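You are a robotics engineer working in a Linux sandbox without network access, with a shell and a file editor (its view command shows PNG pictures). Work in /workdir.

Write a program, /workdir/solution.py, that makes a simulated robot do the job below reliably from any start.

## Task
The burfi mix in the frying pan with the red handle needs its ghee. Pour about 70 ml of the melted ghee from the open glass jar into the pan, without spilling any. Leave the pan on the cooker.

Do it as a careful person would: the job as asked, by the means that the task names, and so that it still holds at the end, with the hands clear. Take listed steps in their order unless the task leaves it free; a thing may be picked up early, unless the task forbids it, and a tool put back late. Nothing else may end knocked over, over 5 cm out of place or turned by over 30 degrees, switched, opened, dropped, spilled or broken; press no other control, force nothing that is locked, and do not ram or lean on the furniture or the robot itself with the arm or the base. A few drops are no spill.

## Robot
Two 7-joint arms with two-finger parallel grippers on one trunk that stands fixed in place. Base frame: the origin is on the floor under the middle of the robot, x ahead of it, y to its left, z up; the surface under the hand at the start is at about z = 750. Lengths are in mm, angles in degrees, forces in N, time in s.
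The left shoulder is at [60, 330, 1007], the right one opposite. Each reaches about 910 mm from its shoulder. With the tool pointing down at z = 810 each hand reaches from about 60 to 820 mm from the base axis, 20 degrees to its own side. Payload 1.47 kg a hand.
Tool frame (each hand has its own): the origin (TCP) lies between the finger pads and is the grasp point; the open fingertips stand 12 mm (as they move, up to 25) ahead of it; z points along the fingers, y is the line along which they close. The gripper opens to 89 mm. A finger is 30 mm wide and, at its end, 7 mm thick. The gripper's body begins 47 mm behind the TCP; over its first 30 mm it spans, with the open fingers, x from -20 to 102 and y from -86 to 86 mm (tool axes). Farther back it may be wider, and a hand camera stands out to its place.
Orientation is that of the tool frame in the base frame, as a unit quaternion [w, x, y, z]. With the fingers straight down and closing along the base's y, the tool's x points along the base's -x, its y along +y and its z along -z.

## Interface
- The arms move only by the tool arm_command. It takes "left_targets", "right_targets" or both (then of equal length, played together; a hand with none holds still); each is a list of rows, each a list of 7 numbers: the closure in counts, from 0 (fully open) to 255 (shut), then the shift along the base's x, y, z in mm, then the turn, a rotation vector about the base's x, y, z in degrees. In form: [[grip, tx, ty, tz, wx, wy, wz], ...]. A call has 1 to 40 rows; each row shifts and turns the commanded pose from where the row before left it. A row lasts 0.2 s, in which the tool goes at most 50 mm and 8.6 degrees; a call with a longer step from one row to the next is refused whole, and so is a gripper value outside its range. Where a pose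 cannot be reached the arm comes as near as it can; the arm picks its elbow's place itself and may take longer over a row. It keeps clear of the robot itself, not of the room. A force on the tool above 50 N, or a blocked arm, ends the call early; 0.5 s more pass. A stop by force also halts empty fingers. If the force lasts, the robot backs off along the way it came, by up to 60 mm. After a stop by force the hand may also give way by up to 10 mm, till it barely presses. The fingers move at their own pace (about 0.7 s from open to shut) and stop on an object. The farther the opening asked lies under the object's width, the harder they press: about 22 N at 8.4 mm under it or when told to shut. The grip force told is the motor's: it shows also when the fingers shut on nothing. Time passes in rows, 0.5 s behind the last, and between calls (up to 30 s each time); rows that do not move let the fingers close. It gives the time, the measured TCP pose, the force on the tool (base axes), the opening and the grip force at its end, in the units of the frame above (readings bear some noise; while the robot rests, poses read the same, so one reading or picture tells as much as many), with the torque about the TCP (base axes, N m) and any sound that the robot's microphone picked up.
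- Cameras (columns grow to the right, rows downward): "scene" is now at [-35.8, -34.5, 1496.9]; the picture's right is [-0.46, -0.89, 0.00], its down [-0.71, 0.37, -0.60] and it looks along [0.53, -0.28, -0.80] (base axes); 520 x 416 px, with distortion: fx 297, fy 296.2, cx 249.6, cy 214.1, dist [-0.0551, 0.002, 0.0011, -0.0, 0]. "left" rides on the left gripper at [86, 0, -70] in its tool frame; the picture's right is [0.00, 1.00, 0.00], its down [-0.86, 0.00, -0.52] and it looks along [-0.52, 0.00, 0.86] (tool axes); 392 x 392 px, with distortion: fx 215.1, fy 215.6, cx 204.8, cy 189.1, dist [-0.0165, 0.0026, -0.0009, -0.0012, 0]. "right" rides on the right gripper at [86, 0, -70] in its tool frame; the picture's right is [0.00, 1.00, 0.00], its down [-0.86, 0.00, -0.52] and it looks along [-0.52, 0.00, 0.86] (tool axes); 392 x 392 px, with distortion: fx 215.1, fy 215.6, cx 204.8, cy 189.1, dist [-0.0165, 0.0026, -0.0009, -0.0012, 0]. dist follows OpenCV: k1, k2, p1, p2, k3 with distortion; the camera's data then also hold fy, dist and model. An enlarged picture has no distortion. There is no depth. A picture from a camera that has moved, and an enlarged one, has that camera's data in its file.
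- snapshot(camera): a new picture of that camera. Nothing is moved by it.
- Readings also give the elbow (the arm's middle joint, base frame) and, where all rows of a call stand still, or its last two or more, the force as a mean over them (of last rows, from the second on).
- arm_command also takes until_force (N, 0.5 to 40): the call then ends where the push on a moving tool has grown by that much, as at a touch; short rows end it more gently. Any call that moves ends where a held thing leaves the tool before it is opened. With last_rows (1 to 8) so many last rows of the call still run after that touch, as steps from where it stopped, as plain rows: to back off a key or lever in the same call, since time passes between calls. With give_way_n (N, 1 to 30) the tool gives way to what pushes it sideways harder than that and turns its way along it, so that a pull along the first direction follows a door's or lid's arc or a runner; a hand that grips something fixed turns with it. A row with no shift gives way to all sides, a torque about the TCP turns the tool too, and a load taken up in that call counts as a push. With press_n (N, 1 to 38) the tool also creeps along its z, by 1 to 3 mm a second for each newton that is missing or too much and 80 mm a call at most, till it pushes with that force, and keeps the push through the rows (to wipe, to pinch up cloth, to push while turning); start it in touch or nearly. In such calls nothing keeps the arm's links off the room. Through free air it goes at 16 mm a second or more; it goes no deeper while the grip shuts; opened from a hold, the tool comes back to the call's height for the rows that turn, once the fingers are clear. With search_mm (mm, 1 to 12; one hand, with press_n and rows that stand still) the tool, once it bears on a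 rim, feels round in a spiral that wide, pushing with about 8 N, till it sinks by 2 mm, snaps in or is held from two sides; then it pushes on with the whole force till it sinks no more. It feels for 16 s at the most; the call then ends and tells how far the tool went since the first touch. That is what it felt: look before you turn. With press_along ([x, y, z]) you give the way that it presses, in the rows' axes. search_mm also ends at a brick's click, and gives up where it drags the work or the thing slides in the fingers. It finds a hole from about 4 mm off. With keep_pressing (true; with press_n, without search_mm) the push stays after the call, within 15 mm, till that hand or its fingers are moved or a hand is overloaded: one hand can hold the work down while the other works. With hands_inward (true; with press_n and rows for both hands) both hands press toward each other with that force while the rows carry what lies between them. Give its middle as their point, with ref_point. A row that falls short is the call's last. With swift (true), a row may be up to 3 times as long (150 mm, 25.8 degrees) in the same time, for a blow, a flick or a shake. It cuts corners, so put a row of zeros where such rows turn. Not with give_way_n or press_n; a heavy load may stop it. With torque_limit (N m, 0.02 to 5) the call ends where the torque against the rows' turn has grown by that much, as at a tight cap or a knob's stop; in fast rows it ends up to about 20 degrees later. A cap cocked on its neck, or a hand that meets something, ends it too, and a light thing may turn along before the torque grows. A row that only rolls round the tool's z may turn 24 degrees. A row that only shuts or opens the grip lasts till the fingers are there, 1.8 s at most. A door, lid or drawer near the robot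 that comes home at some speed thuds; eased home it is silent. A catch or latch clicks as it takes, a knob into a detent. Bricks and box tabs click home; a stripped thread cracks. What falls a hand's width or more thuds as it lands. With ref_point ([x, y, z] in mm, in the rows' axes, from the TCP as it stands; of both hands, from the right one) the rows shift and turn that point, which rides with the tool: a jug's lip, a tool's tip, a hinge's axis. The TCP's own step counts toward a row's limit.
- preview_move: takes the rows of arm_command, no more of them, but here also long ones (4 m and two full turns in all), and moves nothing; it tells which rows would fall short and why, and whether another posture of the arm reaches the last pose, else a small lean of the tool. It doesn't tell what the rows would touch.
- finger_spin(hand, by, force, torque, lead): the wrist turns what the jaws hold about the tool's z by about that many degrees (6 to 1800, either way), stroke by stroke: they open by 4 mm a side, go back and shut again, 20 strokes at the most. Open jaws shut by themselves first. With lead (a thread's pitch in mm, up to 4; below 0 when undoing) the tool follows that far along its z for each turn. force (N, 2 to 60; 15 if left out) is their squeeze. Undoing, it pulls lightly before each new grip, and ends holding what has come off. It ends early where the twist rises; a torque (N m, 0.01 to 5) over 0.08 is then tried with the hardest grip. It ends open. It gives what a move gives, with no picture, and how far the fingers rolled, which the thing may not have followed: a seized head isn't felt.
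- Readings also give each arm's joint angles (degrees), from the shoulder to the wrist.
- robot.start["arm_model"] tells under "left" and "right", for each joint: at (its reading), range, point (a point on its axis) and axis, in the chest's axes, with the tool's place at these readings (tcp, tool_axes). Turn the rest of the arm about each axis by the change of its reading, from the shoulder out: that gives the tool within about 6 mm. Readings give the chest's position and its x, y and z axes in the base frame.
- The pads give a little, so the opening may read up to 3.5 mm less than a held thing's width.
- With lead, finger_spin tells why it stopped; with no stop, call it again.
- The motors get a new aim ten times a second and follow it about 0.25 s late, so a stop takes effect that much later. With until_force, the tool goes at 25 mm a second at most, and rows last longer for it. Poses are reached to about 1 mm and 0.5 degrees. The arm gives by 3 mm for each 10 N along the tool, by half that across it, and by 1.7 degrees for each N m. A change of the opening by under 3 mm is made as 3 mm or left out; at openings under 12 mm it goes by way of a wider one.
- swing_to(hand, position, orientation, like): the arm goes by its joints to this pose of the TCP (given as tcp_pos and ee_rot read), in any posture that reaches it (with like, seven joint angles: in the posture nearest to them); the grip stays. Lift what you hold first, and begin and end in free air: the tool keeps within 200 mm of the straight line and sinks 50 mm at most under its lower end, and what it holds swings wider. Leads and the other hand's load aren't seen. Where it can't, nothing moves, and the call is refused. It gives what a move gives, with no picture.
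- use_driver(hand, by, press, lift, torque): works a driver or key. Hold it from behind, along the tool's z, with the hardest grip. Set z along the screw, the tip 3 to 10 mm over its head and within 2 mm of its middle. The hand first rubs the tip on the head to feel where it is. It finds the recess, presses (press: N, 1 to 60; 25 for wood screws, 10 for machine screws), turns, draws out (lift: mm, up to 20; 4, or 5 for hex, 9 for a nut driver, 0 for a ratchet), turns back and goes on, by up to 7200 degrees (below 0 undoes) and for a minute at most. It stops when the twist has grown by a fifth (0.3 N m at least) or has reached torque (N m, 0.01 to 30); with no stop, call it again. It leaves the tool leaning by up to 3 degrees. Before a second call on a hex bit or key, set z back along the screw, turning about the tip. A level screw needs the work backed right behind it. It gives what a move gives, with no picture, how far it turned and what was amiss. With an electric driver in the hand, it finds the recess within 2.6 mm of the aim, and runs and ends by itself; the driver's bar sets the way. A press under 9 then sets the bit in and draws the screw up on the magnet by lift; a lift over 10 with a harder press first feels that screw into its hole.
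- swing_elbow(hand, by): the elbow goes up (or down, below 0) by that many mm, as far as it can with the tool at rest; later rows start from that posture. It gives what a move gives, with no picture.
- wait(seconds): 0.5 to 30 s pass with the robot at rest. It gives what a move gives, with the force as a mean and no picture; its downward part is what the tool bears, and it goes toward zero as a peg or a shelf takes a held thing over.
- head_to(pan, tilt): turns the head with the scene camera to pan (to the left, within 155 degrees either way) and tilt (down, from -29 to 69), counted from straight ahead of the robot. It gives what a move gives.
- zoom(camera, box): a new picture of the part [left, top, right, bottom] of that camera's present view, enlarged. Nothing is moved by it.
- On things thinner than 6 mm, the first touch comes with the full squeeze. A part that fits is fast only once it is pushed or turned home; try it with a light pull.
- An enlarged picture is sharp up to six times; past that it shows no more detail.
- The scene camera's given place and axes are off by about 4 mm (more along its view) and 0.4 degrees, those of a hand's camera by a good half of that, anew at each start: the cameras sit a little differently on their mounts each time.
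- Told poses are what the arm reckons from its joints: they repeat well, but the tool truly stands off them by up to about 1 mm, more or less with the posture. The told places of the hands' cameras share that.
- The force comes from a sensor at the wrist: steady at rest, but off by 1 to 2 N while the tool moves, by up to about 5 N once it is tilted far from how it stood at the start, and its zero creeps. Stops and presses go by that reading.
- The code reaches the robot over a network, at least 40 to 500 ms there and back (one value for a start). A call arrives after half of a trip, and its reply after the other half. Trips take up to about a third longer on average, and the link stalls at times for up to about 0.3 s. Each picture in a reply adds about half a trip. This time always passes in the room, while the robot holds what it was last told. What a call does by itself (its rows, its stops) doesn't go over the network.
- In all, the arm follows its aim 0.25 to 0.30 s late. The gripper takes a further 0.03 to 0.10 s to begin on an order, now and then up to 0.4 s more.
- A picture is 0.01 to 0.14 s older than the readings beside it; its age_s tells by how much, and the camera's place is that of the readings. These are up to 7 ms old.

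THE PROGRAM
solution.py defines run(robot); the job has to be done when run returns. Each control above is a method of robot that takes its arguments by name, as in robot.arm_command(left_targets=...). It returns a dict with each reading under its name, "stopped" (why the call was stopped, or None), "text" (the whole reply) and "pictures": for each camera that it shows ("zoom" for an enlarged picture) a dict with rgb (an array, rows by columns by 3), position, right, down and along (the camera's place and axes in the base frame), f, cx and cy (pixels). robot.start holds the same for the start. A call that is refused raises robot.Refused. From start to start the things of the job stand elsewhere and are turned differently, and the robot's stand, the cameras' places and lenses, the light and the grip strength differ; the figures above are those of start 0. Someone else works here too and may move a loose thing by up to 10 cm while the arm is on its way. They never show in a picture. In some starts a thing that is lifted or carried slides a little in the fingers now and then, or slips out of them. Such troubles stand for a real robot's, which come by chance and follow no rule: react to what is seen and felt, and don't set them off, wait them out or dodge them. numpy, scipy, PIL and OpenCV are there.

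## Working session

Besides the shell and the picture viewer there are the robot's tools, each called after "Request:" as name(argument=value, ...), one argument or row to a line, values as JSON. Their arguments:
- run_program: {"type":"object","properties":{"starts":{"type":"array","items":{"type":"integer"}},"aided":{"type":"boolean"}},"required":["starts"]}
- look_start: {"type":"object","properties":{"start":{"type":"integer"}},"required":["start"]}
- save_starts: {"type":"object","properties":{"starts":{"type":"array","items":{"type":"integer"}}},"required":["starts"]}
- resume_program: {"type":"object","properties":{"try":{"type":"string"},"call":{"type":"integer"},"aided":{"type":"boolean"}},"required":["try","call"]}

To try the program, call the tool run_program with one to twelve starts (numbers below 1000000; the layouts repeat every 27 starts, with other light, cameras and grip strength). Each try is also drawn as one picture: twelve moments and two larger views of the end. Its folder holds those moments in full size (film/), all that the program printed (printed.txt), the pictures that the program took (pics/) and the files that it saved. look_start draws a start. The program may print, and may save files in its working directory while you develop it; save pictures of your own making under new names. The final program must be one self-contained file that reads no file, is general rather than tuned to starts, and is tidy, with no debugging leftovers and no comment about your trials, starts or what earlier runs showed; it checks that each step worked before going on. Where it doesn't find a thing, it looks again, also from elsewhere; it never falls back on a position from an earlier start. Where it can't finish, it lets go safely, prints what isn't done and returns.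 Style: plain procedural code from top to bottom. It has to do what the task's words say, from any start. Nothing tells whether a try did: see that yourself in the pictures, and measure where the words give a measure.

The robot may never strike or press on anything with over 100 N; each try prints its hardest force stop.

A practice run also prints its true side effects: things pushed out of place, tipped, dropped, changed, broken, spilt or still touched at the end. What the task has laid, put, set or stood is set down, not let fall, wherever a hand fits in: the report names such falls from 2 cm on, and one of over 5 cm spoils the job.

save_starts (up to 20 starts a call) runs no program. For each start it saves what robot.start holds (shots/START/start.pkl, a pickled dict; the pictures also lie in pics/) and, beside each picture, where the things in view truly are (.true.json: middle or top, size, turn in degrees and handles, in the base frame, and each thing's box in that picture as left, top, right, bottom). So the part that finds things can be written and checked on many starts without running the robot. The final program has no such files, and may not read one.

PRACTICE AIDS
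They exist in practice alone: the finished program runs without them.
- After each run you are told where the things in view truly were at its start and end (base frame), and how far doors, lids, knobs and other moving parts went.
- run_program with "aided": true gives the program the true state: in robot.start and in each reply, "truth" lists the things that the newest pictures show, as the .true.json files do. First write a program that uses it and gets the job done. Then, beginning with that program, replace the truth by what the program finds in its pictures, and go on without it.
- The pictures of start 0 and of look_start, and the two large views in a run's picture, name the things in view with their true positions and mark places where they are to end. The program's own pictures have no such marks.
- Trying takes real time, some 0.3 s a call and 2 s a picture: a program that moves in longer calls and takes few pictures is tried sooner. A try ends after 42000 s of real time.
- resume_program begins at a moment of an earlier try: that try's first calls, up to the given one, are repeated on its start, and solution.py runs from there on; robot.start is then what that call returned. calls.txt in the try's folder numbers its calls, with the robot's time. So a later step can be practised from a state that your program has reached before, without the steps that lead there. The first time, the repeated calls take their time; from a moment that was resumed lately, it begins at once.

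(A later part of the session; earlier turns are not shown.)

Request:
run_program(
  starts=[2000,2001,2002,2003,2004,2005,2006,2007,2008,2009,2010,2011],
)

```text
start 2000: the program ran to its end; ended at 57 s after 42 calls; force stops 0; side effects: none; picture: runs/040_start2000/film.png
truly, at the start (base frame, mm): ghee jar middle [310.0, 24.0, 799.0], turned -52.0 degrees; frying pan middle [593.0, -198.0, 854.0], turned -62.0 degrees; heat key middle [365.0, -302.0, 811.0], slid to -0.0 (shut 0.0, open 0.0); plus key middle [365.0, -98.0, 811.0], slid to -0.0 (shut 0.0, open 0.0); power key middle [365.0, -325.0, 811.0], slid to -0.0 (shut 0.0, open 0.0); minus key middle [365.0, -75.0, 811.0], slid to -0.0 (shut 0.0, open 0.0); ghee jar lid middle [320.0, 160.0, 757.0], turned 90.0 degrees; mixer jar lid middle [328.0, 275.0, 769.0], turned 90.0 degrees; wooden paddle middle [432.0, 262.0, 755.0], turned 90.0 degrees; speed knob middle [334.0, 377.0, 800.0], turned to 0.0 degrees (shut 0.0, open 120.0); induction cooker middle [532.0, -200.0, 781.0], turned 90.0 degrees; burfi portion middle [518.0, 299.0, 771.0]
truly, at the end (base frame, mm): ghee jar middle [312.0, 26.0, 799.0], turned -52.0 degrees; frying pan middle [593.0, -198.0, 854.0], turned -62.0 degrees; minus key middle [365.0, -75.0, 811.0], slid to -0.0 (shut 0.0, open 0.0); plus key middle [365.0, -98.0, 811.0], slid to -0.0 (shut 0.0, open 0.0); ghee jar lid middle [320.0, 160.0, 757.0], turned 90.0 degrees; mixer jar lid middle [328.0, 275.0, 769.0], turned 90.0 degrees; wooden paddle middle [432.0, 262.0, 755.0], turned 90.0 degrees; mixer grinder middle [384.0, 463.0, 816.0], turned -30.0 degrees; speed knob middle [334.0, 377.0, 800.0], turned to 0.0 degrees (shut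 0.0, open 120.0); induction cooker middle [532.0, -200.0, 781.0], turned 90.0 degrees; white plate middle [599.0, 105.0, 760.0], turned 90.0 degrees; burfi portion middle [518.0, 299.0, 771.0]
truly, parts that move: heat key slides from 0 (shut) to 0 (open) mm: -0 at the start, -0 to -0 on the way, -0 at the end; plus key slides from 0 (shut) to 0 (open) mm: -0 at the start, -0 to -0 on the way, -0 at the end; power key slides from 0 (shut) to 0 (open) mm: -0 at the start, -0 to -0 on the way, -0 at the end; minus key slides from 0 (shut) to 0 (open) mm: -0 at the start, -0 to -0 on the way, -0 at the end; speed knob turns from 0 (shut) to 120 (open) degrees: 0 at the start, 0 to 0 on the way, 0 at the end
Poured about 68 ml of ghee into the pan.

start 2001: the program ran to its end; ended at 72 s after 42 calls; force stops 0; side effects: none; picture: runs/040_start2001/film.png
truly, at the start (base frame, mm): ghee jar middle [326.0, 23.0, 799.0], turned -57.0 degrees; frying pan middle [564.0, -191.0, 854.0], turned 3.0 degrees; heat key middle [365.0, -302.0, 811.0], slid to -0.0 (shut 0.0, open 0.0); power key middle [365.0, -325.0, 811.0], slid to -0.0 (shut 0.0, open 0.0); minus key middle [365.0, -75.0, 811.0], slid to -0.0 (shut 0.0, open 0.0); white plate middle [599.0, 105.0, 760.0], turned 90.0 degrees; plus key middle [365.0, -98.0, 811.0], slid to -0.0 (shut 0.0, open 0.0); wooden paddle middle [432.0, 262.0, 755.0], turned 90.0 degrees; ghee jar lid middle [320.0, 160.0, 757.0], turned 90.0 degrees; burfi portion middle [518.0, 299.0, 771.0]; mixer jar lid middle [328.0, 275.0, 769.0], turned 90.0 degrees; burfi portion middle [628.0, 308.0, 771.0]; wooden board middle [575.0, 325.0, 756.0], turned 93.0 degrees; induction cooker middle [532.0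, -200.0, 781.0], turned 90.0 degrees; burfi portion middle [573.0, 357.0, 772.0]; speed knob middle [334.0, 377.0, 800.0], turned to 0.0 degrees (shut 0.0, open 120.0)
truly, at the end (base frame, mm): ghee jar middle [328.0, 19.0, 799.0], turned -45.0 degrees; frying pan middle [564.0, -191.0, 854.0], turned 3.0 degrees; ghee jar lid middle [320.0, 160.0, 757.0], turned 90.0 degrees; minus key middle [365.0, -75.0, 811.0], slid to -0.0 (shut 0.0, open 0.0); plus key middle [365.0, -98.0, 811.0], slid to -0.0 (shut 0.0, open 0.0); mixer jar lid middle [328.0, 275.0, 769.0], turned 90.0 degrees; wooden paddle middle [432.0, 262.0, 755.0], turned 90.0 degrees; speed knob middle [334.0, 377.0, 800.0], turned to 0.0 degrees (shut 0.0, open 120.0); white plate middle [599.0, 105.0, 760.0], turned 90.0 degrees; mixer grinder middle [384.0, 463.0, 816.0], turned -30.0 degrees; burfi portion middle [518.0, 299.0, 771.0]; induction cooker middle [532.0, -200.0, 781.0], turned 90.0 degrees; heat key middle [365.0, -302.0, 811.0], slid to -0.0 (shut 0.0, open 0.0); wooden board middle [575.0, 325.0, 756.0], turned 93.0 degrees; power key middle [365.0, -325.0, 811.0], slid to -0.0 (shut 0.0, open 0.0); burfi portion middle [573.0, 357.0, 772.0]
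truly, parts that move: heat key slides from 0 (shut) to 0 (open) mm: -0 at the start, -0 to -0 on the way, -0 at the end; power key slides from 0 (shut) to 0 (open) mm: -0 at the start, -0 to -0 on the way, -0 at the end; minus key slides from 0 (shut) to 0 (open) mm: -0 at the start, -0 to -0 on the way, -0 at the end; plus key slides from 0 (shut) to 0 (open) mm: -0 at the start, -0 to -0 on the way, -0 at the end; speed knob turns from 0 (shut) to 120 (open) degrees: 0 at the start, 0 to 0 on the way, 0 at the end
Poured about 64 ml of ghee into the pan.

start 2002: the program ran to its end; ended at 103 s after 65 calls; force stops 0; side effects: none; picture: runs/040_start2002/film.png
truly, at the start (base frame, mm): ghee jar middle [333.0, 65.0, 799.0], turned -23.0 degrees; frying pan middle [573.0, -199.0, 854.0], turned -29.0 degrees; plus key middle [365.0, -98.0, 811.0], slid to -0.0 (shut 0.0, open 0.0); minus key middle [365.0, -75.0, 811.0], slid to -0.0 (shut 0.0, open 0.0); heat key middle [365.0, -302.0, 811.0], slid to -0.0 (shut 0.0, open 0.0); power key middle [365.0, -325.0, 811.0], slid to -0.0 (shut 0.0, open 0.0); ghee jar lid middle [320.0, 160.0, 757.0], turned 90.0 degrees; induction cooker middle [532.0, -200.0, 781.0], turned 90.0 degrees; wooden paddle middle [432.0, 263.0, 755.0], turned 90.0 degrees; mixer jar lid middle [328.0, 275.0, 769.0], turned 90.0 degrees; speed knob middle [334.0, 377.0, 800.0], turned to 0.0 degrees (shut 0.0, open 120.0)
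truly, at the end (base frame, mm): ghee jar middle [345.0, 65.0, 799.0], turned -25.0 degrees; frying pan middle [573.0, -199.0, 854.0], turned -29.0 degrees; minus key middle [365.0, -75.0, 811.0], slid to -0.0 (shut 0.0, open 0.0); ghee jar lid middle [320.0, 160.0, 757.0], turned 90.0 degrees; plus key middle [365.0, -98.0, 811.0], slid to -0.0 (shut 0.0, open 0.0); mixer jar lid middle [328.0, 275.0, 769.0], turned 90.0 degrees; wooden paddle middle [432.0, 263.0, 755.0], turned 90.0 degrees; white plate middle [599.0, 105.0, 760.0], turned 90.0 degrees; speed knob middle [334.0, 377.0, 800.0], turned to 0.0 degrees (shut 0.0, open 120.0); burfi portion middle [517.0, 299.0, 771.0]; mixer grinder middle [384.0, 463.0, 816.0], turned -30.0 degrees; induction cooker middle [532.0, -200.0, 781.0], turned 90.0 degrees; wooden board middle [575.0, 325.0, 756.0], turned 93.0 degrees; burfi portion middle [573.0, 358.0, 772.0]; burfi portion middle [628.0, 309.0, 771.0]
truly, parts that move: plus key slides from 0 (shut) to 0 (open) mm: -0 at the start, -0 to -0 on the way, -0 at the end; minus key slides from 0 (shut) to 0 (open) mm: -0 at the start, -0 to -0 on the way, -0 at the end; heat key slides from 0 (shut) to 0 (open) mm: -0 at the start, -0 to -0 on the way, -0 at the end; power key slides from 0 (shut) to 0 (open) mm: -0 at the start, -0 to -0 on the way, -0 at the end; speed knob turns from 0 (shut) to 120 (open) degrees: 0 at the start, 0 to 0 on the way, 0 at the end
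Not done as asked: poured about 60 ml of ghee into the pan.

start 2003: the program ran to its end; ended at 62 s after 42 calls; force stops 0; side effects: none; picture: runs/040_start2003/film.png
truly, at the start (base frame, mm): ghee jar middle [340.0, 105.0, 799.0], turned 163.0 degrees; frying pan middle [483.0, -189.0, 854.0], turned -162.0 degrees; plus key middle [365.0, -48.0, 811.0], slid to -0.0 (shut 0.0, open 0.0); heat key middle [365.0, -252.0, 811.0], slid to -0.0 (shut 0.0, open 0.0); minus key middle [365.0, -25.0, 811.0], slid to -0.0 (shut 0.0, open 0.0); power key middle [365.0, -275.0, 811.0], slid to -0.0 (shut 0.0, open 0.0); induction cooker middle [532.0, -150.0, 781.0], turned 90.0 degrees; ghee jar lid middle [320.0, 210.0, 757.0], turned 90.0 degrees; wooden paddle middle [432.0, 313.0, 755.0], turned 90.0 degrees; mixer jar lid middle [328.0, 325.0, 769.0], turned 90.0 degrees; white plate middle [599.0, 155.0, 760.0], turned 90.0 degrees; ghee lump middle [512.0, -372.0, 763.0]; burfi portion middle [517.0, 349.0, 771.0]; speed knob middle [334.0, 427.0, 800.0], turned to 0.0 degrees (shut 0.0, open 120.0)
truly, at the end (base frame, mm): ghee jar middle [339.0, 104.0, 799.0], turned 162.0 degrees; frying pan middle [483.0, -189.0, 854.0], turned -162.0 degrees; ghee jar lid middle [320.0, 210.0, 757.0], turned 90.0 degrees; minus key middle [365.0, -25.0, 811.0], slid to -0.0 (shut 0.0, open 0.0); plus key middle [365.0, -48.0, 811.0], slid to -0.0 (shut 0.0, open 0.0); mixer jar lid middle [328.0, 325.0, 769.0], turned 90.0 degrees; wooden paddle middle [432.0, 313.0, 755.0], turned 90.0 degrees; speed knob middle [334.0, 427.0, 800.0], turned to 0.0 degrees (shut 0.0, open 120.0); mixer grinder middle [384.0, 513.0, 816.0], turned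 -30.0 degrees; white plate middle [599.0, 155.0, 760.0], turned 90.0 degrees; burfi portion middle [517.0, 349.0, 771.0]; induction cooker middle [532.0, -150.0, 781.0], turned 90.0 degrees; wooden board middle [575.0, 375.0, 756.0], turned 93.0 degrees; burfi portion middle [573.0, 408.0, 772.0]
truly, parts that move: plus key slides from 0 (shut) to 0 (open) mm: -0 at the start, -0 to -0 on the way, -0 at the end; heat key slides from 0 (shut) to 0 (open) mm: -0 at the start, -0 to -0 on the way, -0 at the end; minus key slides from 0 (shut) to 0 (open) mm: -0 at the start, -0 to -0 on the way, -0 at the end; power key slides from 0 (shut) to 0 (open) mm: -0 at the start, -0 to -0 on the way, -0 at the end; speed knob turns from 0 (shut) to 120 (open) degrees: 0 at the start, 0 to 0 on the way, 0 at the end
Poured about 66 ml of ghee into the pan.

start 2004: the program ran to its end; ended at 55 s after 49 calls; force stops 0; side effects: none; picture: runs/040_start2004/film.png
truly, at the start (base frame, mm): ghee jar middle [368.0, 133.0, 799.0], turned 14.0 degrees; frying pan middle [573.0, -140.0, 854.0], turned 12.0 degrees; minus key middle [414.0, 25.0, 811.0], slid to -0.0 (shut 0.0, open 0.0); plus key middle [414.0, 2.0, 811.0], slid to -0.0 (shut 0.0, open 0.0); heat key middle [415.0, -202.0, 811.0], slid to -0.0 (shut 0.0, open 0.0); power key middle [415.0, -225.0, 811.0], slid to -0.0 (shut 0.0, open 0.0); ghee jar lid middle [370.0, 260.0, 757.0], turned 90.0 degrees; mixer jar lid middle [378.0, 375.0, 769.0], turned 90.0 degrees; wooden paddle middle [482.0, 363.0, 755.0], turned 90.0 degrees; induction cooker middle [582.0, -100.0, 781.0], turned 90.0 degrees; speed knob middle [384.0, 477.0, 800.0], turned to 0.0 degrees (shut 0.0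, open 120.0)
truly, at the end (base frame, mm): ghee jar middle [368.0, 132.0, 799.0], turned 20.0 degrees; frying pan middle [573.0, -140.0, 854.0], turned 12.0 degrees; minus key middle [414.0, 25.0, 811.0], slid to -0.0 (shut 0.0, open 0.0); ghee jar lid middle [370.0, 260.0, 757.0], turned 90.0 degrees; plus key middle [414.0, 2.0, 811.0], slid to -0.0 (shut 0.0, open 0.0); mixer jar lid middle [378.0, 375.0, 769.0], turned 90.0 degrees; wooden paddle middle [482.0, 363.0, 755.0], turned 90.0 degrees; speed knob middle [384.0, 477.0, 800.0], turned to 0.0 degrees (shut 0.0, open 120.0); mixer grinder middle [433.0, 563.0, 816.0], turned -30.0 degrees; white plate middle [649.0, 205.0, 760.0], turned 90.0 degrees; heat key middle [415.0, -202.0, 811.0], slid to -0.0 (shut 0.0, open 0.0); burfi portion middle [567.0, 399.0, 771.0]; induction cooker middle [582.0, -100.0, 781.0], turned 90.0 degrees
truly, parts that move: minus key slides from 0 (shut) to 0 (open) mm: -0 at the start, -0 to -0 on the way, -0 at the end; plus key slides from 0 (shut) to 0 (open) mm: -0 at the start, -0 to -0 on the way, -0 at the end; heat key slides from 0 (shut) to 0 (open) mm: -0 at the start, -0 to -0 on the way, -0 at the end; power key slides from 0 (shut) to 0 (open) mm: -0 at the start, -0 to -0 on the way, -0 at the end; speed knob turns from 0 (shut) to 120 (open) degrees: 0 at the start, 0 to 0 on the way, 0 at the end
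Poured about 66 ml of ghee into the pan.

start 2005: the program ran to its end; ended at 74 s after 42 calls; force stops 0; side effects: none; picture: runs/040_start2005/film.png
truly, at the start (base frame, mm): ghee jar middle [257.0, 103.0, 799.0], turned 169.0 degrees; frying pan middle [521.0, -143.0, 854.0], turned 142.0 degrees; heat key middle [315.0, -252.0, 811.0], slid to -0.0 (shut 0.0, open 0.0); power key middle [315.0, -275.0, 811.0], slid to -0.0 (shut 0.0, open 0.0); minus key middle [315.0, -25.0, 811.0], slid to -0.0 (shut 0.0, open 0.0); plus key middle [315.0, -48.0, 811.0], slid to -0.0 (shut 0.0, open 0.0); induction cooker middle [482.0, -150.0, 781.0], turned 90.0 degrees; ghee jar lid middle [270.0, 210.0, 757.0], turned 90.0 degrees
truly, at the end (base frame, mm): ghee jar middle [260.0, 105.0, 799.0], turned 169.0 degrees; frying pan middle [521.0, -143.0, 854.0], turned 142.0 degrees; ghee jar lid middle [270.0, 210.0, 757.0], turned 90.0 degrees; minus key middle [315.0, -25.0, 811.0], slid to -0.0 (shut 0.0, open 0.0); plus key middle [315.0, -48.0, 811.0], slid to -0.0 (shut 0.0, open 0.0); mixer jar lid middle [278.0, 325.0, 769.0], turned 90.0 degrees; wooden paddle middle [382.0, 312.0, 755.0], turned 90.0 degrees; mixer grinder middle [334.0, 513.0, 816.0], turned -30.0 degrees; speed knob middle [284.0, 427.0, 800.0], turned to 0.0 degrees (shut 0.0, open 120.0); heat key middle [315.0, -252.0, 811.0], slid to -0.0 (shut 0.0, open 0.0); white plate middle [549.0, 155.0, 760.0], turned 90.0 degrees; burfi portion middle [468.0, 349.0, 771.0]; induction cooker middle [482.0, -150.0, 781.0], turned 90.0 degrees; burfi portion middle [523.0, 407.0, 772.0]
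truly, parts that move: heat key slides from 0 (shut) to 0 (open) mm: -0 at the start, -0 to -0 on the way, -0 at the end; power key slides from 0 (shut) to 0 (open) mm: -0 at the start, -0 to -0 on the way, -0 at the end; minus key slides from 0 (shut) to 0 (open) mm: -0 at the start, -0 to -0 on the way, -0 at the end; plus key slides from 0 (shut) to 0 (open) mm: -0 at the start, -0 to -0 on the way, -0 at the end; speed knob turns from 0 (shut) to 120 (open) degrees: 0 at the start, 0 to 0 on the way, 0 at the end
Poured about 70 ml of ghee into the pan.

start 2006: the program ran to its end; ended at 66 s after 42 calls; force stops 0; side effects: none; picture: runs/040_start2006/film.png
truly, at the start (base frame, mm): ghee jar middle [361.0, 71.0, 799.0], turned 6.0 degrees; frying pan middle [535.0, -139.0, 854.0], turned -3.0 degrees; heat key middle [364.0, -252.0, 811.0], slid to -0.0 (shut 0.0, open 0.0); power key middle [364.0, -275.0, 811.0], slid to -0.0 (shut 0.0, open 0.0); minus key middle [364.0, -25.0, 811.0], slid to -0.0 (shut 0.0, open 0.0); plus key middle [364.0, -48.0, 811.0], slid to -0.0 (shut 0.0, open 0.0); ghee jar lid middle [320.0, 210.0, 757.0], turned 90.0 degrees; wooden paddle middle [432.0, 312.0, 755.0], turned 90.0 degrees; mixer jar lid middle [328.0, 325.0, 769.0], turned 90.0 degrees; speed knob middle [334.0, 427.0, 800.0], turned to 0.0 degrees (shut 0.0, open 120.0); induction cooker middle [532.0, -150.0, 781.0], turned 90.0 degrees
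truly, at the end (base frame, mm): ghee jar middle [359.0, 69.0, 799.0], turned 5.0 degrees; frying pan middle [535.0, -139.0, 854.0], turned -3.0 degrees; ghee jar lid middle [320.0, 210.0, 757.0], turned 90.0 degrees; minus key middle [365.0, -25.0, 811.0], slid to -0.0 (shut 0.0, open 0.0); plus key middle [365.0, -48.0, 811.0], slid to -0.0 (shut 0.0, open 0.0); mixer jar lid middle [328.0, 325.0, 769.0], turned 90.0 degrees; wooden paddle middle [432.0, 312.0, 755.0], turned 90.0 degrees; white plate middle [599.0, 155.0, 760.0], turned 90.0 degrees; speed knob middle [334.0, 427.0, 800.0], turned to 0.0 degrees (shut 0.0, open 120.0); burfi portion middle [518.0, 349.0, 771.0]; mixer grinder middle [384.0, 513.0, 816.0], turned -30.0 degrees; induction cooker middle [532.0, -150.0, 781.0], turned 90.0 degrees; wooden board middle [575.0, 375.0, 756.0], turned 93.0 degrees; heat key middle [365.0, -252.0, 811.0], slid to -0.0 (shut 0.0, open 0.0); burfi portion middle [573.0, 407.0, 772.0]; burfi portion middle [628.0, 358.0, 771.0]
truly, parts that move: heat key slides from 0 (shut) to 0 (open) mm: -0 at the start, -0 to -0 on the way, -0 at the end; power key slides from 0 (shut) to 0 (open) mm: -0 at the start, -0 to -0 on the way, -0 at the end; minus key slides from 0 (shut) to 0 (open) mm: -0 at the start, -0 to -0 on the way, -0 at the end; plus key slides from 0 (shut) to 0 (open) mm: -0 at the start, -0 to -0 on the way, -0 at the end; speed knob turns from 0 (shut) to 120 (open) degrees: 0 at the start, 0 to 0 on the way, 0 at the end
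Poured about 68 ml of ghee into the pan.

start 2007: the program ran to its end; ended at 57 s after 42 calls; force stops 0; side effects: none; picture: runs/040_start2007/film.png
truly, at the start (base frame, mm): ghee jar middle [433.0, 68.0, 799.0], turned -137.0 degrees; frying pan middle [587.0, -215.0, 854.0], turned 117.0 degrees; heat key middle [365.0, -302.0, 811.0], slid to -0.0 (shut 0.0, open 0.0); power key middle [365.0, -325.0, 811.0], slid to -0.0 (shut 0.0, open 0.0); minus key middle [365.0, -75.0, 811.0], slid to -0.0 (shut 0.0, open 0.0); plus key middle [365.0, -98.0, 811.0], slid to -0.0 (shut 0.0, open 0.0); ghee jar lid middle [320.0, 160.0, 757.0], turned 90.0 degrees; induction cooker middle [532.0, -200.0, 781.0], turned 90.0 degrees; wooden paddle middle [432.0, 263.0, 755.0], turned 90.0 degrees; ghee lump middle [512.0, -422.0, 763.0]; mixer jar lid middle [328.0, 275.0, 769.0], turned 90.0 degrees; white plate middle [599.0, 105.0, 760.0], turned 90.0 degrees; checked towel middle [355.0, -492.0, 754.0], its own corners [[412.0, -598.0, 751.0], [410.0, -374.0, 751.0], [291.0, -390.0, 763.0], [294.0, -609.0, 757.0]], 34% lying open; flowered plate middle [537.0, -441.0, 760.0], turned 90.0 degrees; polythene sheet middle [573.0, -417.0, 764.0], its own corners [[635.0, -459.0, 771.0], [563.0, -344.0, 776.0], [565.0, -357.0, 777.0], [618.0, -458.0, 797.0]], 44% lying open; burfi portion middle [517.0, 299.0, 771.0]
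truly, at the end (base frame, mm): ghee jar middle [432.0, 65.0, 799.0], turned -137.0 degrees; frying pan middle [587.0, -215.0, 854.0], turned 117.0 degrees; ghee jar lid middle [320.0, 160.0, 757.0], turned 90.0 degrees; minus key middle [365.0, -75.0, 811.0], slid to -0.0 (shut 0.0, open 0.0); plus key middle [365.0, -98.0, 811.0], slid to -0.0 (shut 0.0, open 0.0); wooden paddle middle [432.0, 263.0, 755.0], turned 90.0 degrees; mixer jar lid middle [328.0, 275.0, 769.0], turned 90.0 degrees; white plate middle [599.0, 105.0, 760.0], turned 90.0 degrees; burfi portion middle [517.0, 299.0, 771.0]; speed knob middle [334.0, 377.0, 800.0], turned to 0.0 degrees (shut 0.0, open 120.0); mixer grinder middle [384.0, 463.0, 816.0], turned -30.0 degrees; induction cooker middle [532.0, -200.0, 781.0], turned 90.0 degrees; wooden board middle [575.0, 325.0, 756.0], turned 93.0 degrees; burfi portion middle [573.0, 358.0, 772.0]; burfi portion middle [628.0, 309.0, 771.0]; burfi ball middle [733.0, 261.0, 769.0], turned 160.0 degrees
truly, parts that move: heat key slides from 0 (shut) to 0 (open) mm: -0 at the start, -0 to -0 on the way, -0 at the end; power key slides from 0 (shut) to 0 (open) mm: -0 at the start, -0 to -0 on the way, -0 at the end; minus key slides from 0 (shut) to 0 (open) mm: -0 at the start, -0 to -0 on the way, -0 at the end; plus key slides from 0 (shut) to 0 (open) mm: -0 at the start, -0 to -0 on the way, -0 at the end; speed knob turns from 0 (shut) to 120 (open) degrees: 0 at the start, 0 to 0 on the way, 0 at the end
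Poured about 66 ml of ghee into the pan.

start 2008: the program ran to its end; ended at 80 s after 55 calls; force stops 0; side effects: none; picture: runs/040_start2008/film.png
truly, at the start (base frame, mm): ghee jar middle [308.0, 76.0, 799.0], turned -68.0 degrees; frying pan middle [580.0, -122.0, 854.0], turned -100.0 degrees; heat key middle [365.0, -252.0, 811.0], slid to -0.0 (shut 0.0, open 0.0); power key middle [365.0, -275.0, 811.0], slid to -0.0 (shut 0.0, open 0.0); plus key middle [365.0, -48.0, 811.0], slid to -0.0 (shut 0.0, open 0.0); minus key middle [365.0, -25.0, 811.0], slid to -0.0 (shut 0.0, open 0.0); ghee jar lid middle [320.0, 210.0, 757.0], turned 90.0 degrees
truly, at the end (base frame, mm): ghee jar middle [322.0, 71.0, 799.0], turned -70.0 degrees; frying pan middle [580.0, -122.0, 854.0], turned -100.0 degrees; minus key middle [365.0, -25.0, 811.0], slid to -0.0 (shut 0.0, open 0.0); plus key middle [365.0, -48.0, 811.0], slid to -0.0 (shut 0.0, open 0.0); ghee jar lid middle [320.0, 210.0, 757.0], turned 90.0 degrees; mixer jar lid middle [328.0, 325.0, 769.0], turned 90.0 degrees; wooden paddle middle [432.0, 313.0, 755.0], turned 90.0 degrees; mixer grinder middle [384.0, 513.0, 816.0], turned -30.0 degrees; speed knob middle [334.0, 427.0, 800.0], turned to 0.0 degrees (shut 0.0, open 120.0); white plate middle [599.0, 155.0, 760.0], turned 90.0 degrees; heat key middle [365.0, -252.0, 811.0], slid to -0.0 (shut 0.0, open 0.0); induction cooker middle [532.0, -150.0, 781.0], turned 90.0 degrees; burfi portion middle [517.0, 349.0, 771.0]; wooden board middle [575.0, 375.0, 756.0], turned 93.0 degrees
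truly, parts that move: heat key slides from 0 (shut) to 0 (open) mm: -0 at the start, -0 to -0 on the way, -0 at the end; power key slides from 0 (shut) to 0 (open) mm: -0 at the start, -0 to -0 on the way, -0 at the end; plus key slides from 0 (shut) to 0 (open) mm: -0 at the start, -0 to -0 on the way, -0 at the end; minus key slides from 0 (shut) to 0 (open) mm: -0 at the start, -0 to -0 on the way, -0 at the end; speed knob turns from 0 (shut) to 120 (open) degrees: 0 at the start, 0 to 0 on the way, 0 at the end
Not done as asked: poured about 35 ml of ghee into the pan.

start 2009: the program ran to its end; ended at 66 s after 42 calls; force stops 0; side effects: none; picture: runs/040_start2009/film.png
truly, at the start (base frame, mm): ghee jar middle [253.0, 164.0, 799.0], turned -25.0 degrees; frying pan middle [433.0, -76.0, 854.0], turned -9.0 degrees; heat key middle [314.0, -202.0, 811.0], slid to -0.0 (shut 0.0, open 0.0); minus key middle [314.0, 25.0, 811.0], slid to -0.0 (shut 0.0, open 0.0); power key middle [314.0, -225.0, 811.0], slid to -0.0 (shut 0.0, open 0.0); induction cooker middle [482.0, -100.0, 781.0], turned 90.0 degrees; ghee jar lid middle [270.0, 260.0, 757.0], turned 90.0 degrees
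truly, at the end (base frame, mm): ghee jar middle [249.0, 167.0, 799.0], turned -13.0 degrees; frying pan middle [433.0, -76.0, 854.0], turned -9.0 degrees; ghee jar lid middle [270.0, 260.0, 757.0], turned 90.0 degrees; minus key middle [315.0, 25.0, 811.0], slid to -0.0 (shut 0.0, open 0.0); plus key middle [315.0, 2.0, 811.0], slid to -0.0 (shut 0.0, open 0.0); mixer jar lid middle [278.0, 375.0, 769.0], turned 90.0 degrees; wooden paddle middle [382.0, 362.0, 755.0], turned 90.0 degrees; mixer grinder middle [334.0, 563.0, 816.0], turned -30.0 degrees; speed knob middle [284.0, 477.0, 800.0], turned to 0.0 degrees (shut 0.0, open 120.0); burfi portion middle [468.0, 399.0, 771.0]; white plate middle [549.0, 205.0, 760.0], turned 90.0 degrees; induction cooker middle [482.0, -100.0, 781.0], turned 90.0 degrees; burfi portion middle [523.0, 457.0, 772.0]; wooden board middle [525.0, 425.0, 756.0], turned 93.0 degrees
truly, parts that move: heat key slides from 0 (shut) to 0 (open) mm: -0 at the start, -0 to -0 on the way, -0 at the end; minus key slides from 0 (shut) to 0 (open) mm: -0 at the start, -0 to -0 on the way, -0 at the end; power key slides from 0 (shut) to 0 (open) mm: -0 at the start, -0 to -0 on the way, -0 at the end; speed knob turns from 0 (shut) to 120 (open) degrees: 0 at the start, 0 to 0 on the way, 0 at the end; plus key slides from 0 (shut) to 0 (open) mm: -0 at the start, -0 to -0 on the way, -0 at the end
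Poured about 74 ml of ghee into the pan.

start 2010: the program ran to its end; ended at 101 s after 66 calls; force stops 0; side effects: none; picture: runs/040_start2010/film.png
truly, at the start (base frame, mm): ghee jar middle [436.0, 84.0, 799.0], turned -95.0 degrees; frying pan middle [588.0, -164.0, 854.0], turned 43.0 degrees; heat key middle [414.0, -252.0, 811.0], slid to -0.0 (shut 0.0, open 0.0); power key middle [414.0, -275.0, 811.0], slid to -0.0 (shut 0.0, open 0.0); minus key middle [414.0, -25.0, 811.0], slid to -0.0 (shut 0.0, open 0.0); plus key middle [414.0, -48.0, 811.0], slid to -0.0 (shut 0.0, open 0.0); ghee jar lid middle [370.0, 210.0, 757.0], turned 90.0 degrees; mixer jar lid middle [378.0, 325.0, 769.0], turned 90.0 degrees; wooden paddle middle [482.0, 312.0, 755.0], turned 90.0 degrees
truly, at the end (base frame, mm): ghee jar middle [442.0, 84.0, 799.0], turned -95.0 degrees; frying pan middle [588.0, -164.0, 854.0], turned 43.0 degrees; minus key middle [415.0, -25.0, 811.0], slid to -0.0 (shut 0.0, open 0.0); ghee jar lid middle [370.0, 210.0, 757.0], turned 90.0 degrees; plus key middle [415.0, -48.0, 811.0], slid to -0.0 (shut 0.0, open 0.0); wooden paddle middle [482.0, 312.0, 755.0], turned 90.0 degrees; mixer jar lid middle [378.0, 325.0, 769.0], turned 90.0 degrees; white plate middle [649.0, 155.0, 760.0], turned 90.0 degrees; burfi portion middle [568.0, 349.0, 771.0]; speed knob middle [384.0, 427.0, 800.0], turned to 0.0 degrees (shut 0.0, open 120.0); induction cooker middle [582.0, -150.0, 781.0], turned 90.0 degrees; mixer grinder middle [434.0, 513.0, 816.0], turned -30.0 degrees; wooden board middle [625.0, 375.0, 756.0], turned 93.0 degrees; heat key middle [415.0, -252.0, 811.0], slid to -0.0 (shut 0.0, open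 0.0); burfi portion middle [623.0, 407.0, 772.0]; burfi portion middle [678.0, 358.0, 771.0]
truly, parts that move: heat key slides from 0 (shut) to 0 (open) mm: -0 at the start, -0 to -0 on the way, -0 at the end; power key slides from 0 (shut) to 0 (open) mm: -0 at the start, -0 to -0 on the way, -0 at the end; minus key slides from 0 (shut) to 0 (open) mm: -0 at the start, -0 to -0 on the way, -0 at the end; plus key slides from 0 (shut) to 0 (open) mm: -0 at the start, -0 to -0 on the way, -0 at the end; speed knob turns from 0 (shut) to 120 (open) degrees: 0 at the start, 0 to 0 on the way, 0 at the end
Not done as asked: poured about 58 ml of ghee into the pan.

start 2011: the program ran to its end; ended at 67 s after 42 calls; force stops 0; side effects: none; picture: runs/040_start2011/film.png
truly, at the start (base frame, mm): ghee jar middle [389.0, 37.0, 799.0], turned -83.0 degrees; frying pan middle [556.0, -213.0, 854.0], turned -136.0 degrees; plus key middle [415.0, -98.0, 811.0], slid to -0.0 (shut 0.0, open 0.0); heat key middle [415.0, -302.0, 811.0], slid to -0.0 (shut 0.0, open 0.0); minus key middle [415.0, -75.0, 811.0], slid to -0.0 (shut 0.0, open 0.0); power key middle [415.0, -325.0, 811.0], slid to -0.0 (shut 0.0, open 0.0); ghee jar lid middle [370.0, 160.0, 757.0], turned 90.0 degrees; mixer jar lid middle [378.0, 275.0, 769.0], turned 90.0 degrees; wooden paddle middle [482.0, 263.0, 755.0], turned 90.0 degrees; speed knob middle [384.0, 377.0, 800.0], turned to 0.0 degrees (shut 0.0, open 120.0); induction cooker middle [582.0, -200.0, 781.0], turned 90.0 degrees
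truly, at the end (base frame, mm): ghee jar middle [394.0, 37.0, 799.0], turned -75.0 degrees; frying pan middle [556.0, -213.0, 854.0], turned -136.0 degrees; minus key middle [415.0, -75.0, 811.0], slid to -0.0 (shut 0.0, open 0.0); ghee jar lid middle [370.0, 160.0, 757.0], turned 90.0 degrees; plus key middle [415.0, -98.0, 811.0], slid to -0.0 (shut 0.0, open 0.0); mixer jar lid middle [378.0, 275.0, 769.0], turned 90.0 degrees; wooden paddle middle [482.0, 263.0, 755.0], turned 90.0 degrees; speed knob middle [384.0, 377.0, 800.0], turned to 0.0 degrees (shut 0.0, open 120.0); white plate middle [649.0, 105.0, 760.0], turned 90.0 degrees; burfi portion middle [567.0, 299.0, 771.0]; mixer grinder middle [434.0, 463.0, 816.0], turned -30.0 degrees; induction cooker middle [582.0, -200.0, 781.0], turned 90.0 degrees; heat key middle [415.0, -302.0, 811.0], slid to -0.0 (shut 0.0, open 0.0); power key middle [415.0, -325.0, 811.0], slid to -0.0 (shut 0.0, open 0.0); wooden board middle [625.0, 325.0, 756.0], turned 93.0 degrees; burfi portion middle [623.0, 358.0, 772.0]
truly, parts that move: plus key slides from 0 (shut) to 0 (open) mm: -0 at the start, -0 to -0 on the way, -0 at the end; heat key slides from 0 (shut) to 0 (open) mm: -0 at the start, -0 to -0 on the way, -0 at the end; minus key slides from 0 (shut) to 0 (open) mm: -0 at the start, -0 to -0 on the way, -0 at the end; power key slides from 0 (shut) to 0 (open) mm: -0 at the start, -0 to -0 on the way, -0 at the end; speed knob turns from 0 (shut) to 120 (open) degrees: 0 at the start, 0 to 0 on the way, 0 at the end
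Poured about 62 ml of ghee into the pan.
```

```bash
cd /workdir && ls runs/040_start2008 runs/040_start2008/pics && cut -c1-200 runs/040_start2008/calls.txt; cat exp.py | head -120
```

```text
runs/040_start2008:
calls.txt
film
film.png
pics
printed.txt
solution.py

runs/040_start2008/pics:
000_left.json
000_left.png
000_right.json
000_right.png
000_scene.json
000_scene.png
002_scene.json
002_scene.png
003_scene.json
003_scene.png
004_zoom.json
004_zoom.png
009_right.json
009_right.png
012_right.json
012_right.png
014_right.json
014_right.png
017_right.json
017_right.png
018_zoom.json
018_zoom.png
023_right.json
023_right.png
025_right.json
025_right.png
026_zoom.json
026_zoom.png
028_right.json
028_right.png
029_zoom.json
029_zoom.png
031_right.json
031_right.png
032_zoom.json
032_zoom.png
033_right.json
033_right.png
038_right.json
038_right.png
039_zoom.json
039_zoom.png
040_right.json
040_right.png
044_right.json
044_right.png
045_zoom.json
045_zoom.png
046_right.json
046_right.png
050_right.json
050_right.png
051_zoom.json
051_zoom.png
053_right.json
053_right.png
054_zoom.json
054_zoom.png
059_right.json
059_right.png
060_zoom.json
060_zoom.png
065_right.json
065_right.png
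1 2.6 s arm_command
2 2.8 s snapshot
3 3.0 s snapshot
4 3.2 s zoom
5 8.9 s swing_to
6 9.1 s preview_move
7 11.6 s arm_command
8 11.8 s snapshot
9 16.1 s arm_command
10 16.3 s snapshot
11 19.8 s arm_command
12 19.9 s snapshot
13 21.8 s arm_command
14 21.9 s snapshot
15 22.1 s zoom
16 25.8 s arm_command
17 25.9 s preview_move
18 28.9 s arm_command
19 29.1 s snapshot
20 30.0 s arm_command
21 30.1 s snapshot
22 30.3 s zoom
23 31.5 s arm_command
24 31.6 s snapshot
25 31.9 s zoom
26 33.4 s arm_command
27 33.6 s snapshot
28 33.8 s zoom
29 34.0 s snapshot
30 42.8 s arm_command
31 44.1 s arm_command
32 44.2 s snapshot
33 44.4 s zoom
34 44.7 s snapshot
35 53.6 s arm_command
36 55.1 s arm_command
37 55.2 s snapshot
38 55.4 s zoom
39 55.6 s snapshot
40 64.5 s arm_command
41 66.0 s arm_command
42 66.2 s snapshot
43 66.4 s zoom
44 67.6 s arm_command
45 67.8 s snapshot
46 68.0 s zoom
47 69.3 s wait
48 72.8 s arm_command
49 75.4 s arm_command
50 75.6 s snapshot
51 75.8 s zoom
52 77.0 s wait
53 78.1 s arm_command
54 80.0 s arm_command
55 80.1 s snapshot
import pickle,sys
# usage: exp.py "2:A=1,B=2" ...  -> writes solution.py (dev build)
cases={}
ALL=''
for a in sys.argv[1:]:
    if a[0]=='*': ALL='globals().update(dict(%s))\n'%a[2:];continue
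    n,_,k=a.partition(':');s=pickle.load(open(f'shots/{n}/start.pkl','rb'))
    cases[tuple(round(v) for v in s['right_tcp_pos']+s['left_tcp_pos']+[s['pictures']['scene']['f']*10])]=eval('dict(%s)'%k)
src=''.join(open('src/%s.py'%n).read() for n in('a_head','b_see','c_move','d_job'))+open('dev.py').read()
src+='''
CASES=%r
WAIT=0;CAL=0;SHORT=0;DRY=0
def setup(robot):
    global tip_and_return
    s=robot.start;key=np.array(s['right_tcp_pos']+s['left_tcp_pos']+[s['pictures']['scene']['f']*10])
    if CASES:
        best=min(CASES,key=lambda k:np.linalg.norm(key-k))
        if np.linalg.norm(key-best)<3: globals().update(CASES[best]);print(CASES[best])
    plain=tip_and_return
    def tip_and_return(robot,state,hold,pan,heading,before,after):
        global SHORT,DOSE
        if DRY:
            DOSE=0;return state
        after+=SHORT;SHORT=0
        if not CAL: return plain(robot,state,hold,pan,heading,before,after)
        spot=np.array([*CAL,pan[2]])
        state=move(robot,state,pouring_path(hold,spot,heading,[0]),SHUT)
        state=plain(robot,state,hold,spot,heading,before,after)
        return move(robot,state,pouring_path(hold,pan,heading,[0]),SHUT)
    if WATCH:
        global put_back
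        inner=tip_and_return
        def tip_and_return(robot,state,hold,pan,heading,before,after):
            state=inner(robot,state,hold,pan,heading,before,after)
            back=np.array([*pan[:2],CARRY_RING_Z+20])-jar_turn(heading).apply([150,0,0]),jar_turn(heading)
            state=move(robot,state,carrying_path(state,hold,back)[:2],SHUT,speed=200.)
            P=[]
            for k in range(WATCH):
                p=close_up(robot,'right',pan-35*UP,125);P.append((state['clock'],{k:p.get(k) for k in('rgb','position','right','down','along','f','cx','cy')}))
                state=robot.wait(seconds=.5)
            pickle.dump((pan,P),open('w.pkl','wb'))
            raise Trouble('watched')
    if SPECK:
        global survey
        old=survey
        def survey(robot):
            out=old(robot);DEV['pan']=out[0];shoot(robot,'a');return out
SPECK=0;WATCH=0
def shoot(robot,tag):
    t=tool_turn(0,90)
    try: robot.swing_to(hand='right',position=[330,-620,1150],orientation=np.roll(t.as_quat(),1).tolist(),like=robot.start['right_joint angles'])
    except robot.Refused as e: print(e)
    P=[close_up(robot,'scene',np.array([*DEV['pan'][:2],812])+[dx,dy,0],150) for dx in(-140,140) for dy in(-140,140)]
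    pickle.dump((DEV['pan'],[{k:p[k] for k in('rgb','position','right','down','along','f','cx','cy')} for p in P]),open(tag+'.pkl','wb'))
def finish(robot):
    if SPECK: swing_to_ready(robot);shoot(robot,'b')
    for _ in range(WAIT//20): robot.wait(seconds=20)
'''%cases
open('solution.py','w').write(src+ALL)
```

View /workdir/runs/040_start2008/film.png

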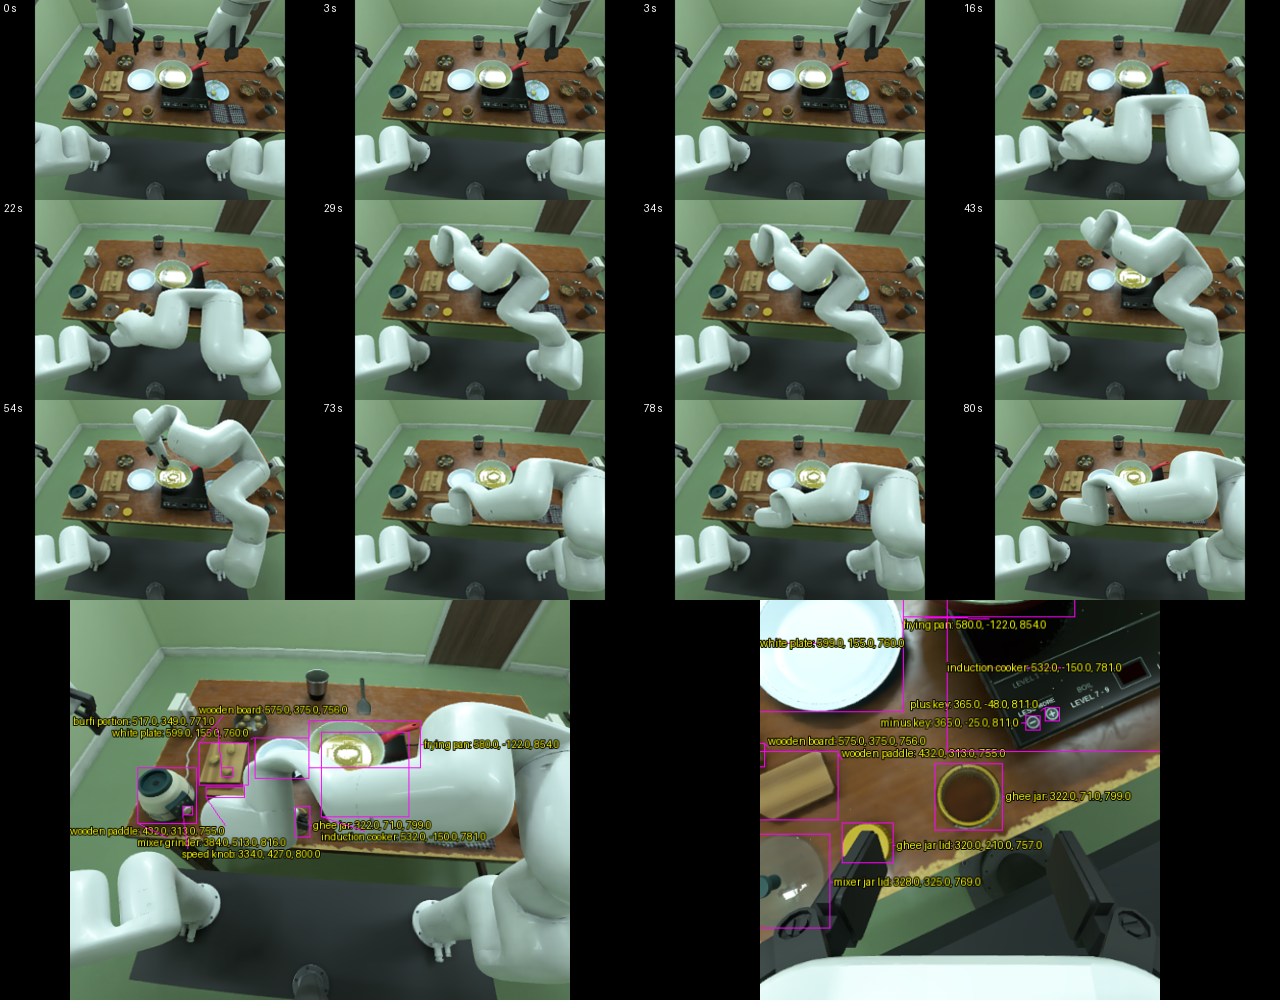

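```bash
cd /workdir && cat dev.py | head -80; cat > relook.py <<'E'
import sys,json,glob,numpy as np,cv2
from PIL import Image
import importlib.util
src=''.join(open('src/%s.py'%n).read() for n in('a_head','b_see','c_move','d_job'));exec(src)
def load(f):
    j=json.load(open(f.replace('.png','.json')));p={k:(np.array(v) if isinstance(v,list) else v) for k,v in j.items()}
    p['rgb']=np.array(Image.open(f).convert('RGB'));return p
print(json.load(open(sorted(glob.glob(sys.argv[1]+'/pics/*zoom.json'))[2])))
E
python3 relook.py runs/040_start2008
python3 - <<'E'
import glob,numpy as np
from PIL import Image,ImageDraw
rows=[]
for s in (2008,2002,2010):
    F=sorted(glob.glob(f'/workdir/runs/040_start{s}/pics/*zoom.png'))[1:]
    print(s,[f[-12:-9] for f in F])
    ims=[]
    for f in F[:10]:
        im=Image.open(f).convert('RGB').resize((200,200));ImageDraw.Draw(im).text((3,3),f'{s} {f[-12:-9]}',fill=(255,0,0));ims.append(np.array(im))
    while len(ims)<10: ims.append(np.zeros((200,200,3),np.uint8))
    rows.append(np.hstack(ims))
Image.fromarray(np.vstack(rows)).save('/workdir/m040.png')
E
```

```text
import pickle, traceback
DEV = {"log": []}
class Spy:
    def __init__(self, robot):
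        self.r, self.start, self.Refused = robot, robot.start, robot.Refused
    def __getattr__(self, name):
        def call(**kw):
            out = getattr(self.r, name)(**kw)
            DEV["clock"] = out.get("clock", DEV.get("clock"))
            DEV["log"].append((name, kw, {k: v for k, v in out.items() if k != "pictures"}))
            return out
        return call
def spy(name):
    f = globals()[name]
    def g(*a, **k):
        try: out = f(*a, **k)
        except Trouble as t:
            DEV["log"].append(("!" + name, DEV.get("clock"), str(t))); raise
        DEV["log"].append(("=" + name, DEV.get("clock"), out[1:] if name in ("measure_ghee", "bring_over_pan") else None if name in ("tip_and_return", "move", "survey", "pick_up_jar") else out))
        return out
    globals()[name] = g
_run = run
def run(robot):
    setup(robot)
    for n in ("find_jar", "find_pan", "find_held_ring", "find_surface", "choose_heading", "look_into_jar", "measure_ghee", "tip_and_return", "bring_over_pan", "move", "tilt_that_keeps", "put_back", "pick_up_jar"): spy(n)
    try:
        _run(Spy(robot)); finish(Spy(robot))
    except Exception: print(traceback.format_exc()[-500:])
    finally: pickle.dump(DEV["log"], open("dev.pkl", "wb"))
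def finish(robot): pass
{'position': [540.0, 19.5, 1128.8], 'right': [-0.9075, -0.4201, 0.0051], 'down': [-0.3748, 0.8039, -0.4618], 'along': [0.19, -0.421, -0.887], 'f': 446.1, 'cx': 206.4, 'cy': 86.8, 'age_s': 0.143}
2008 ['018', '026', '029', '032', '039', '045', '051', '054', '060']
2002 ['018', '034', '042', '045', '049', '055', '061', '067', '073']
2010 ['018', '035', '043', '046', '050', '056', '062', '068', '074']
```

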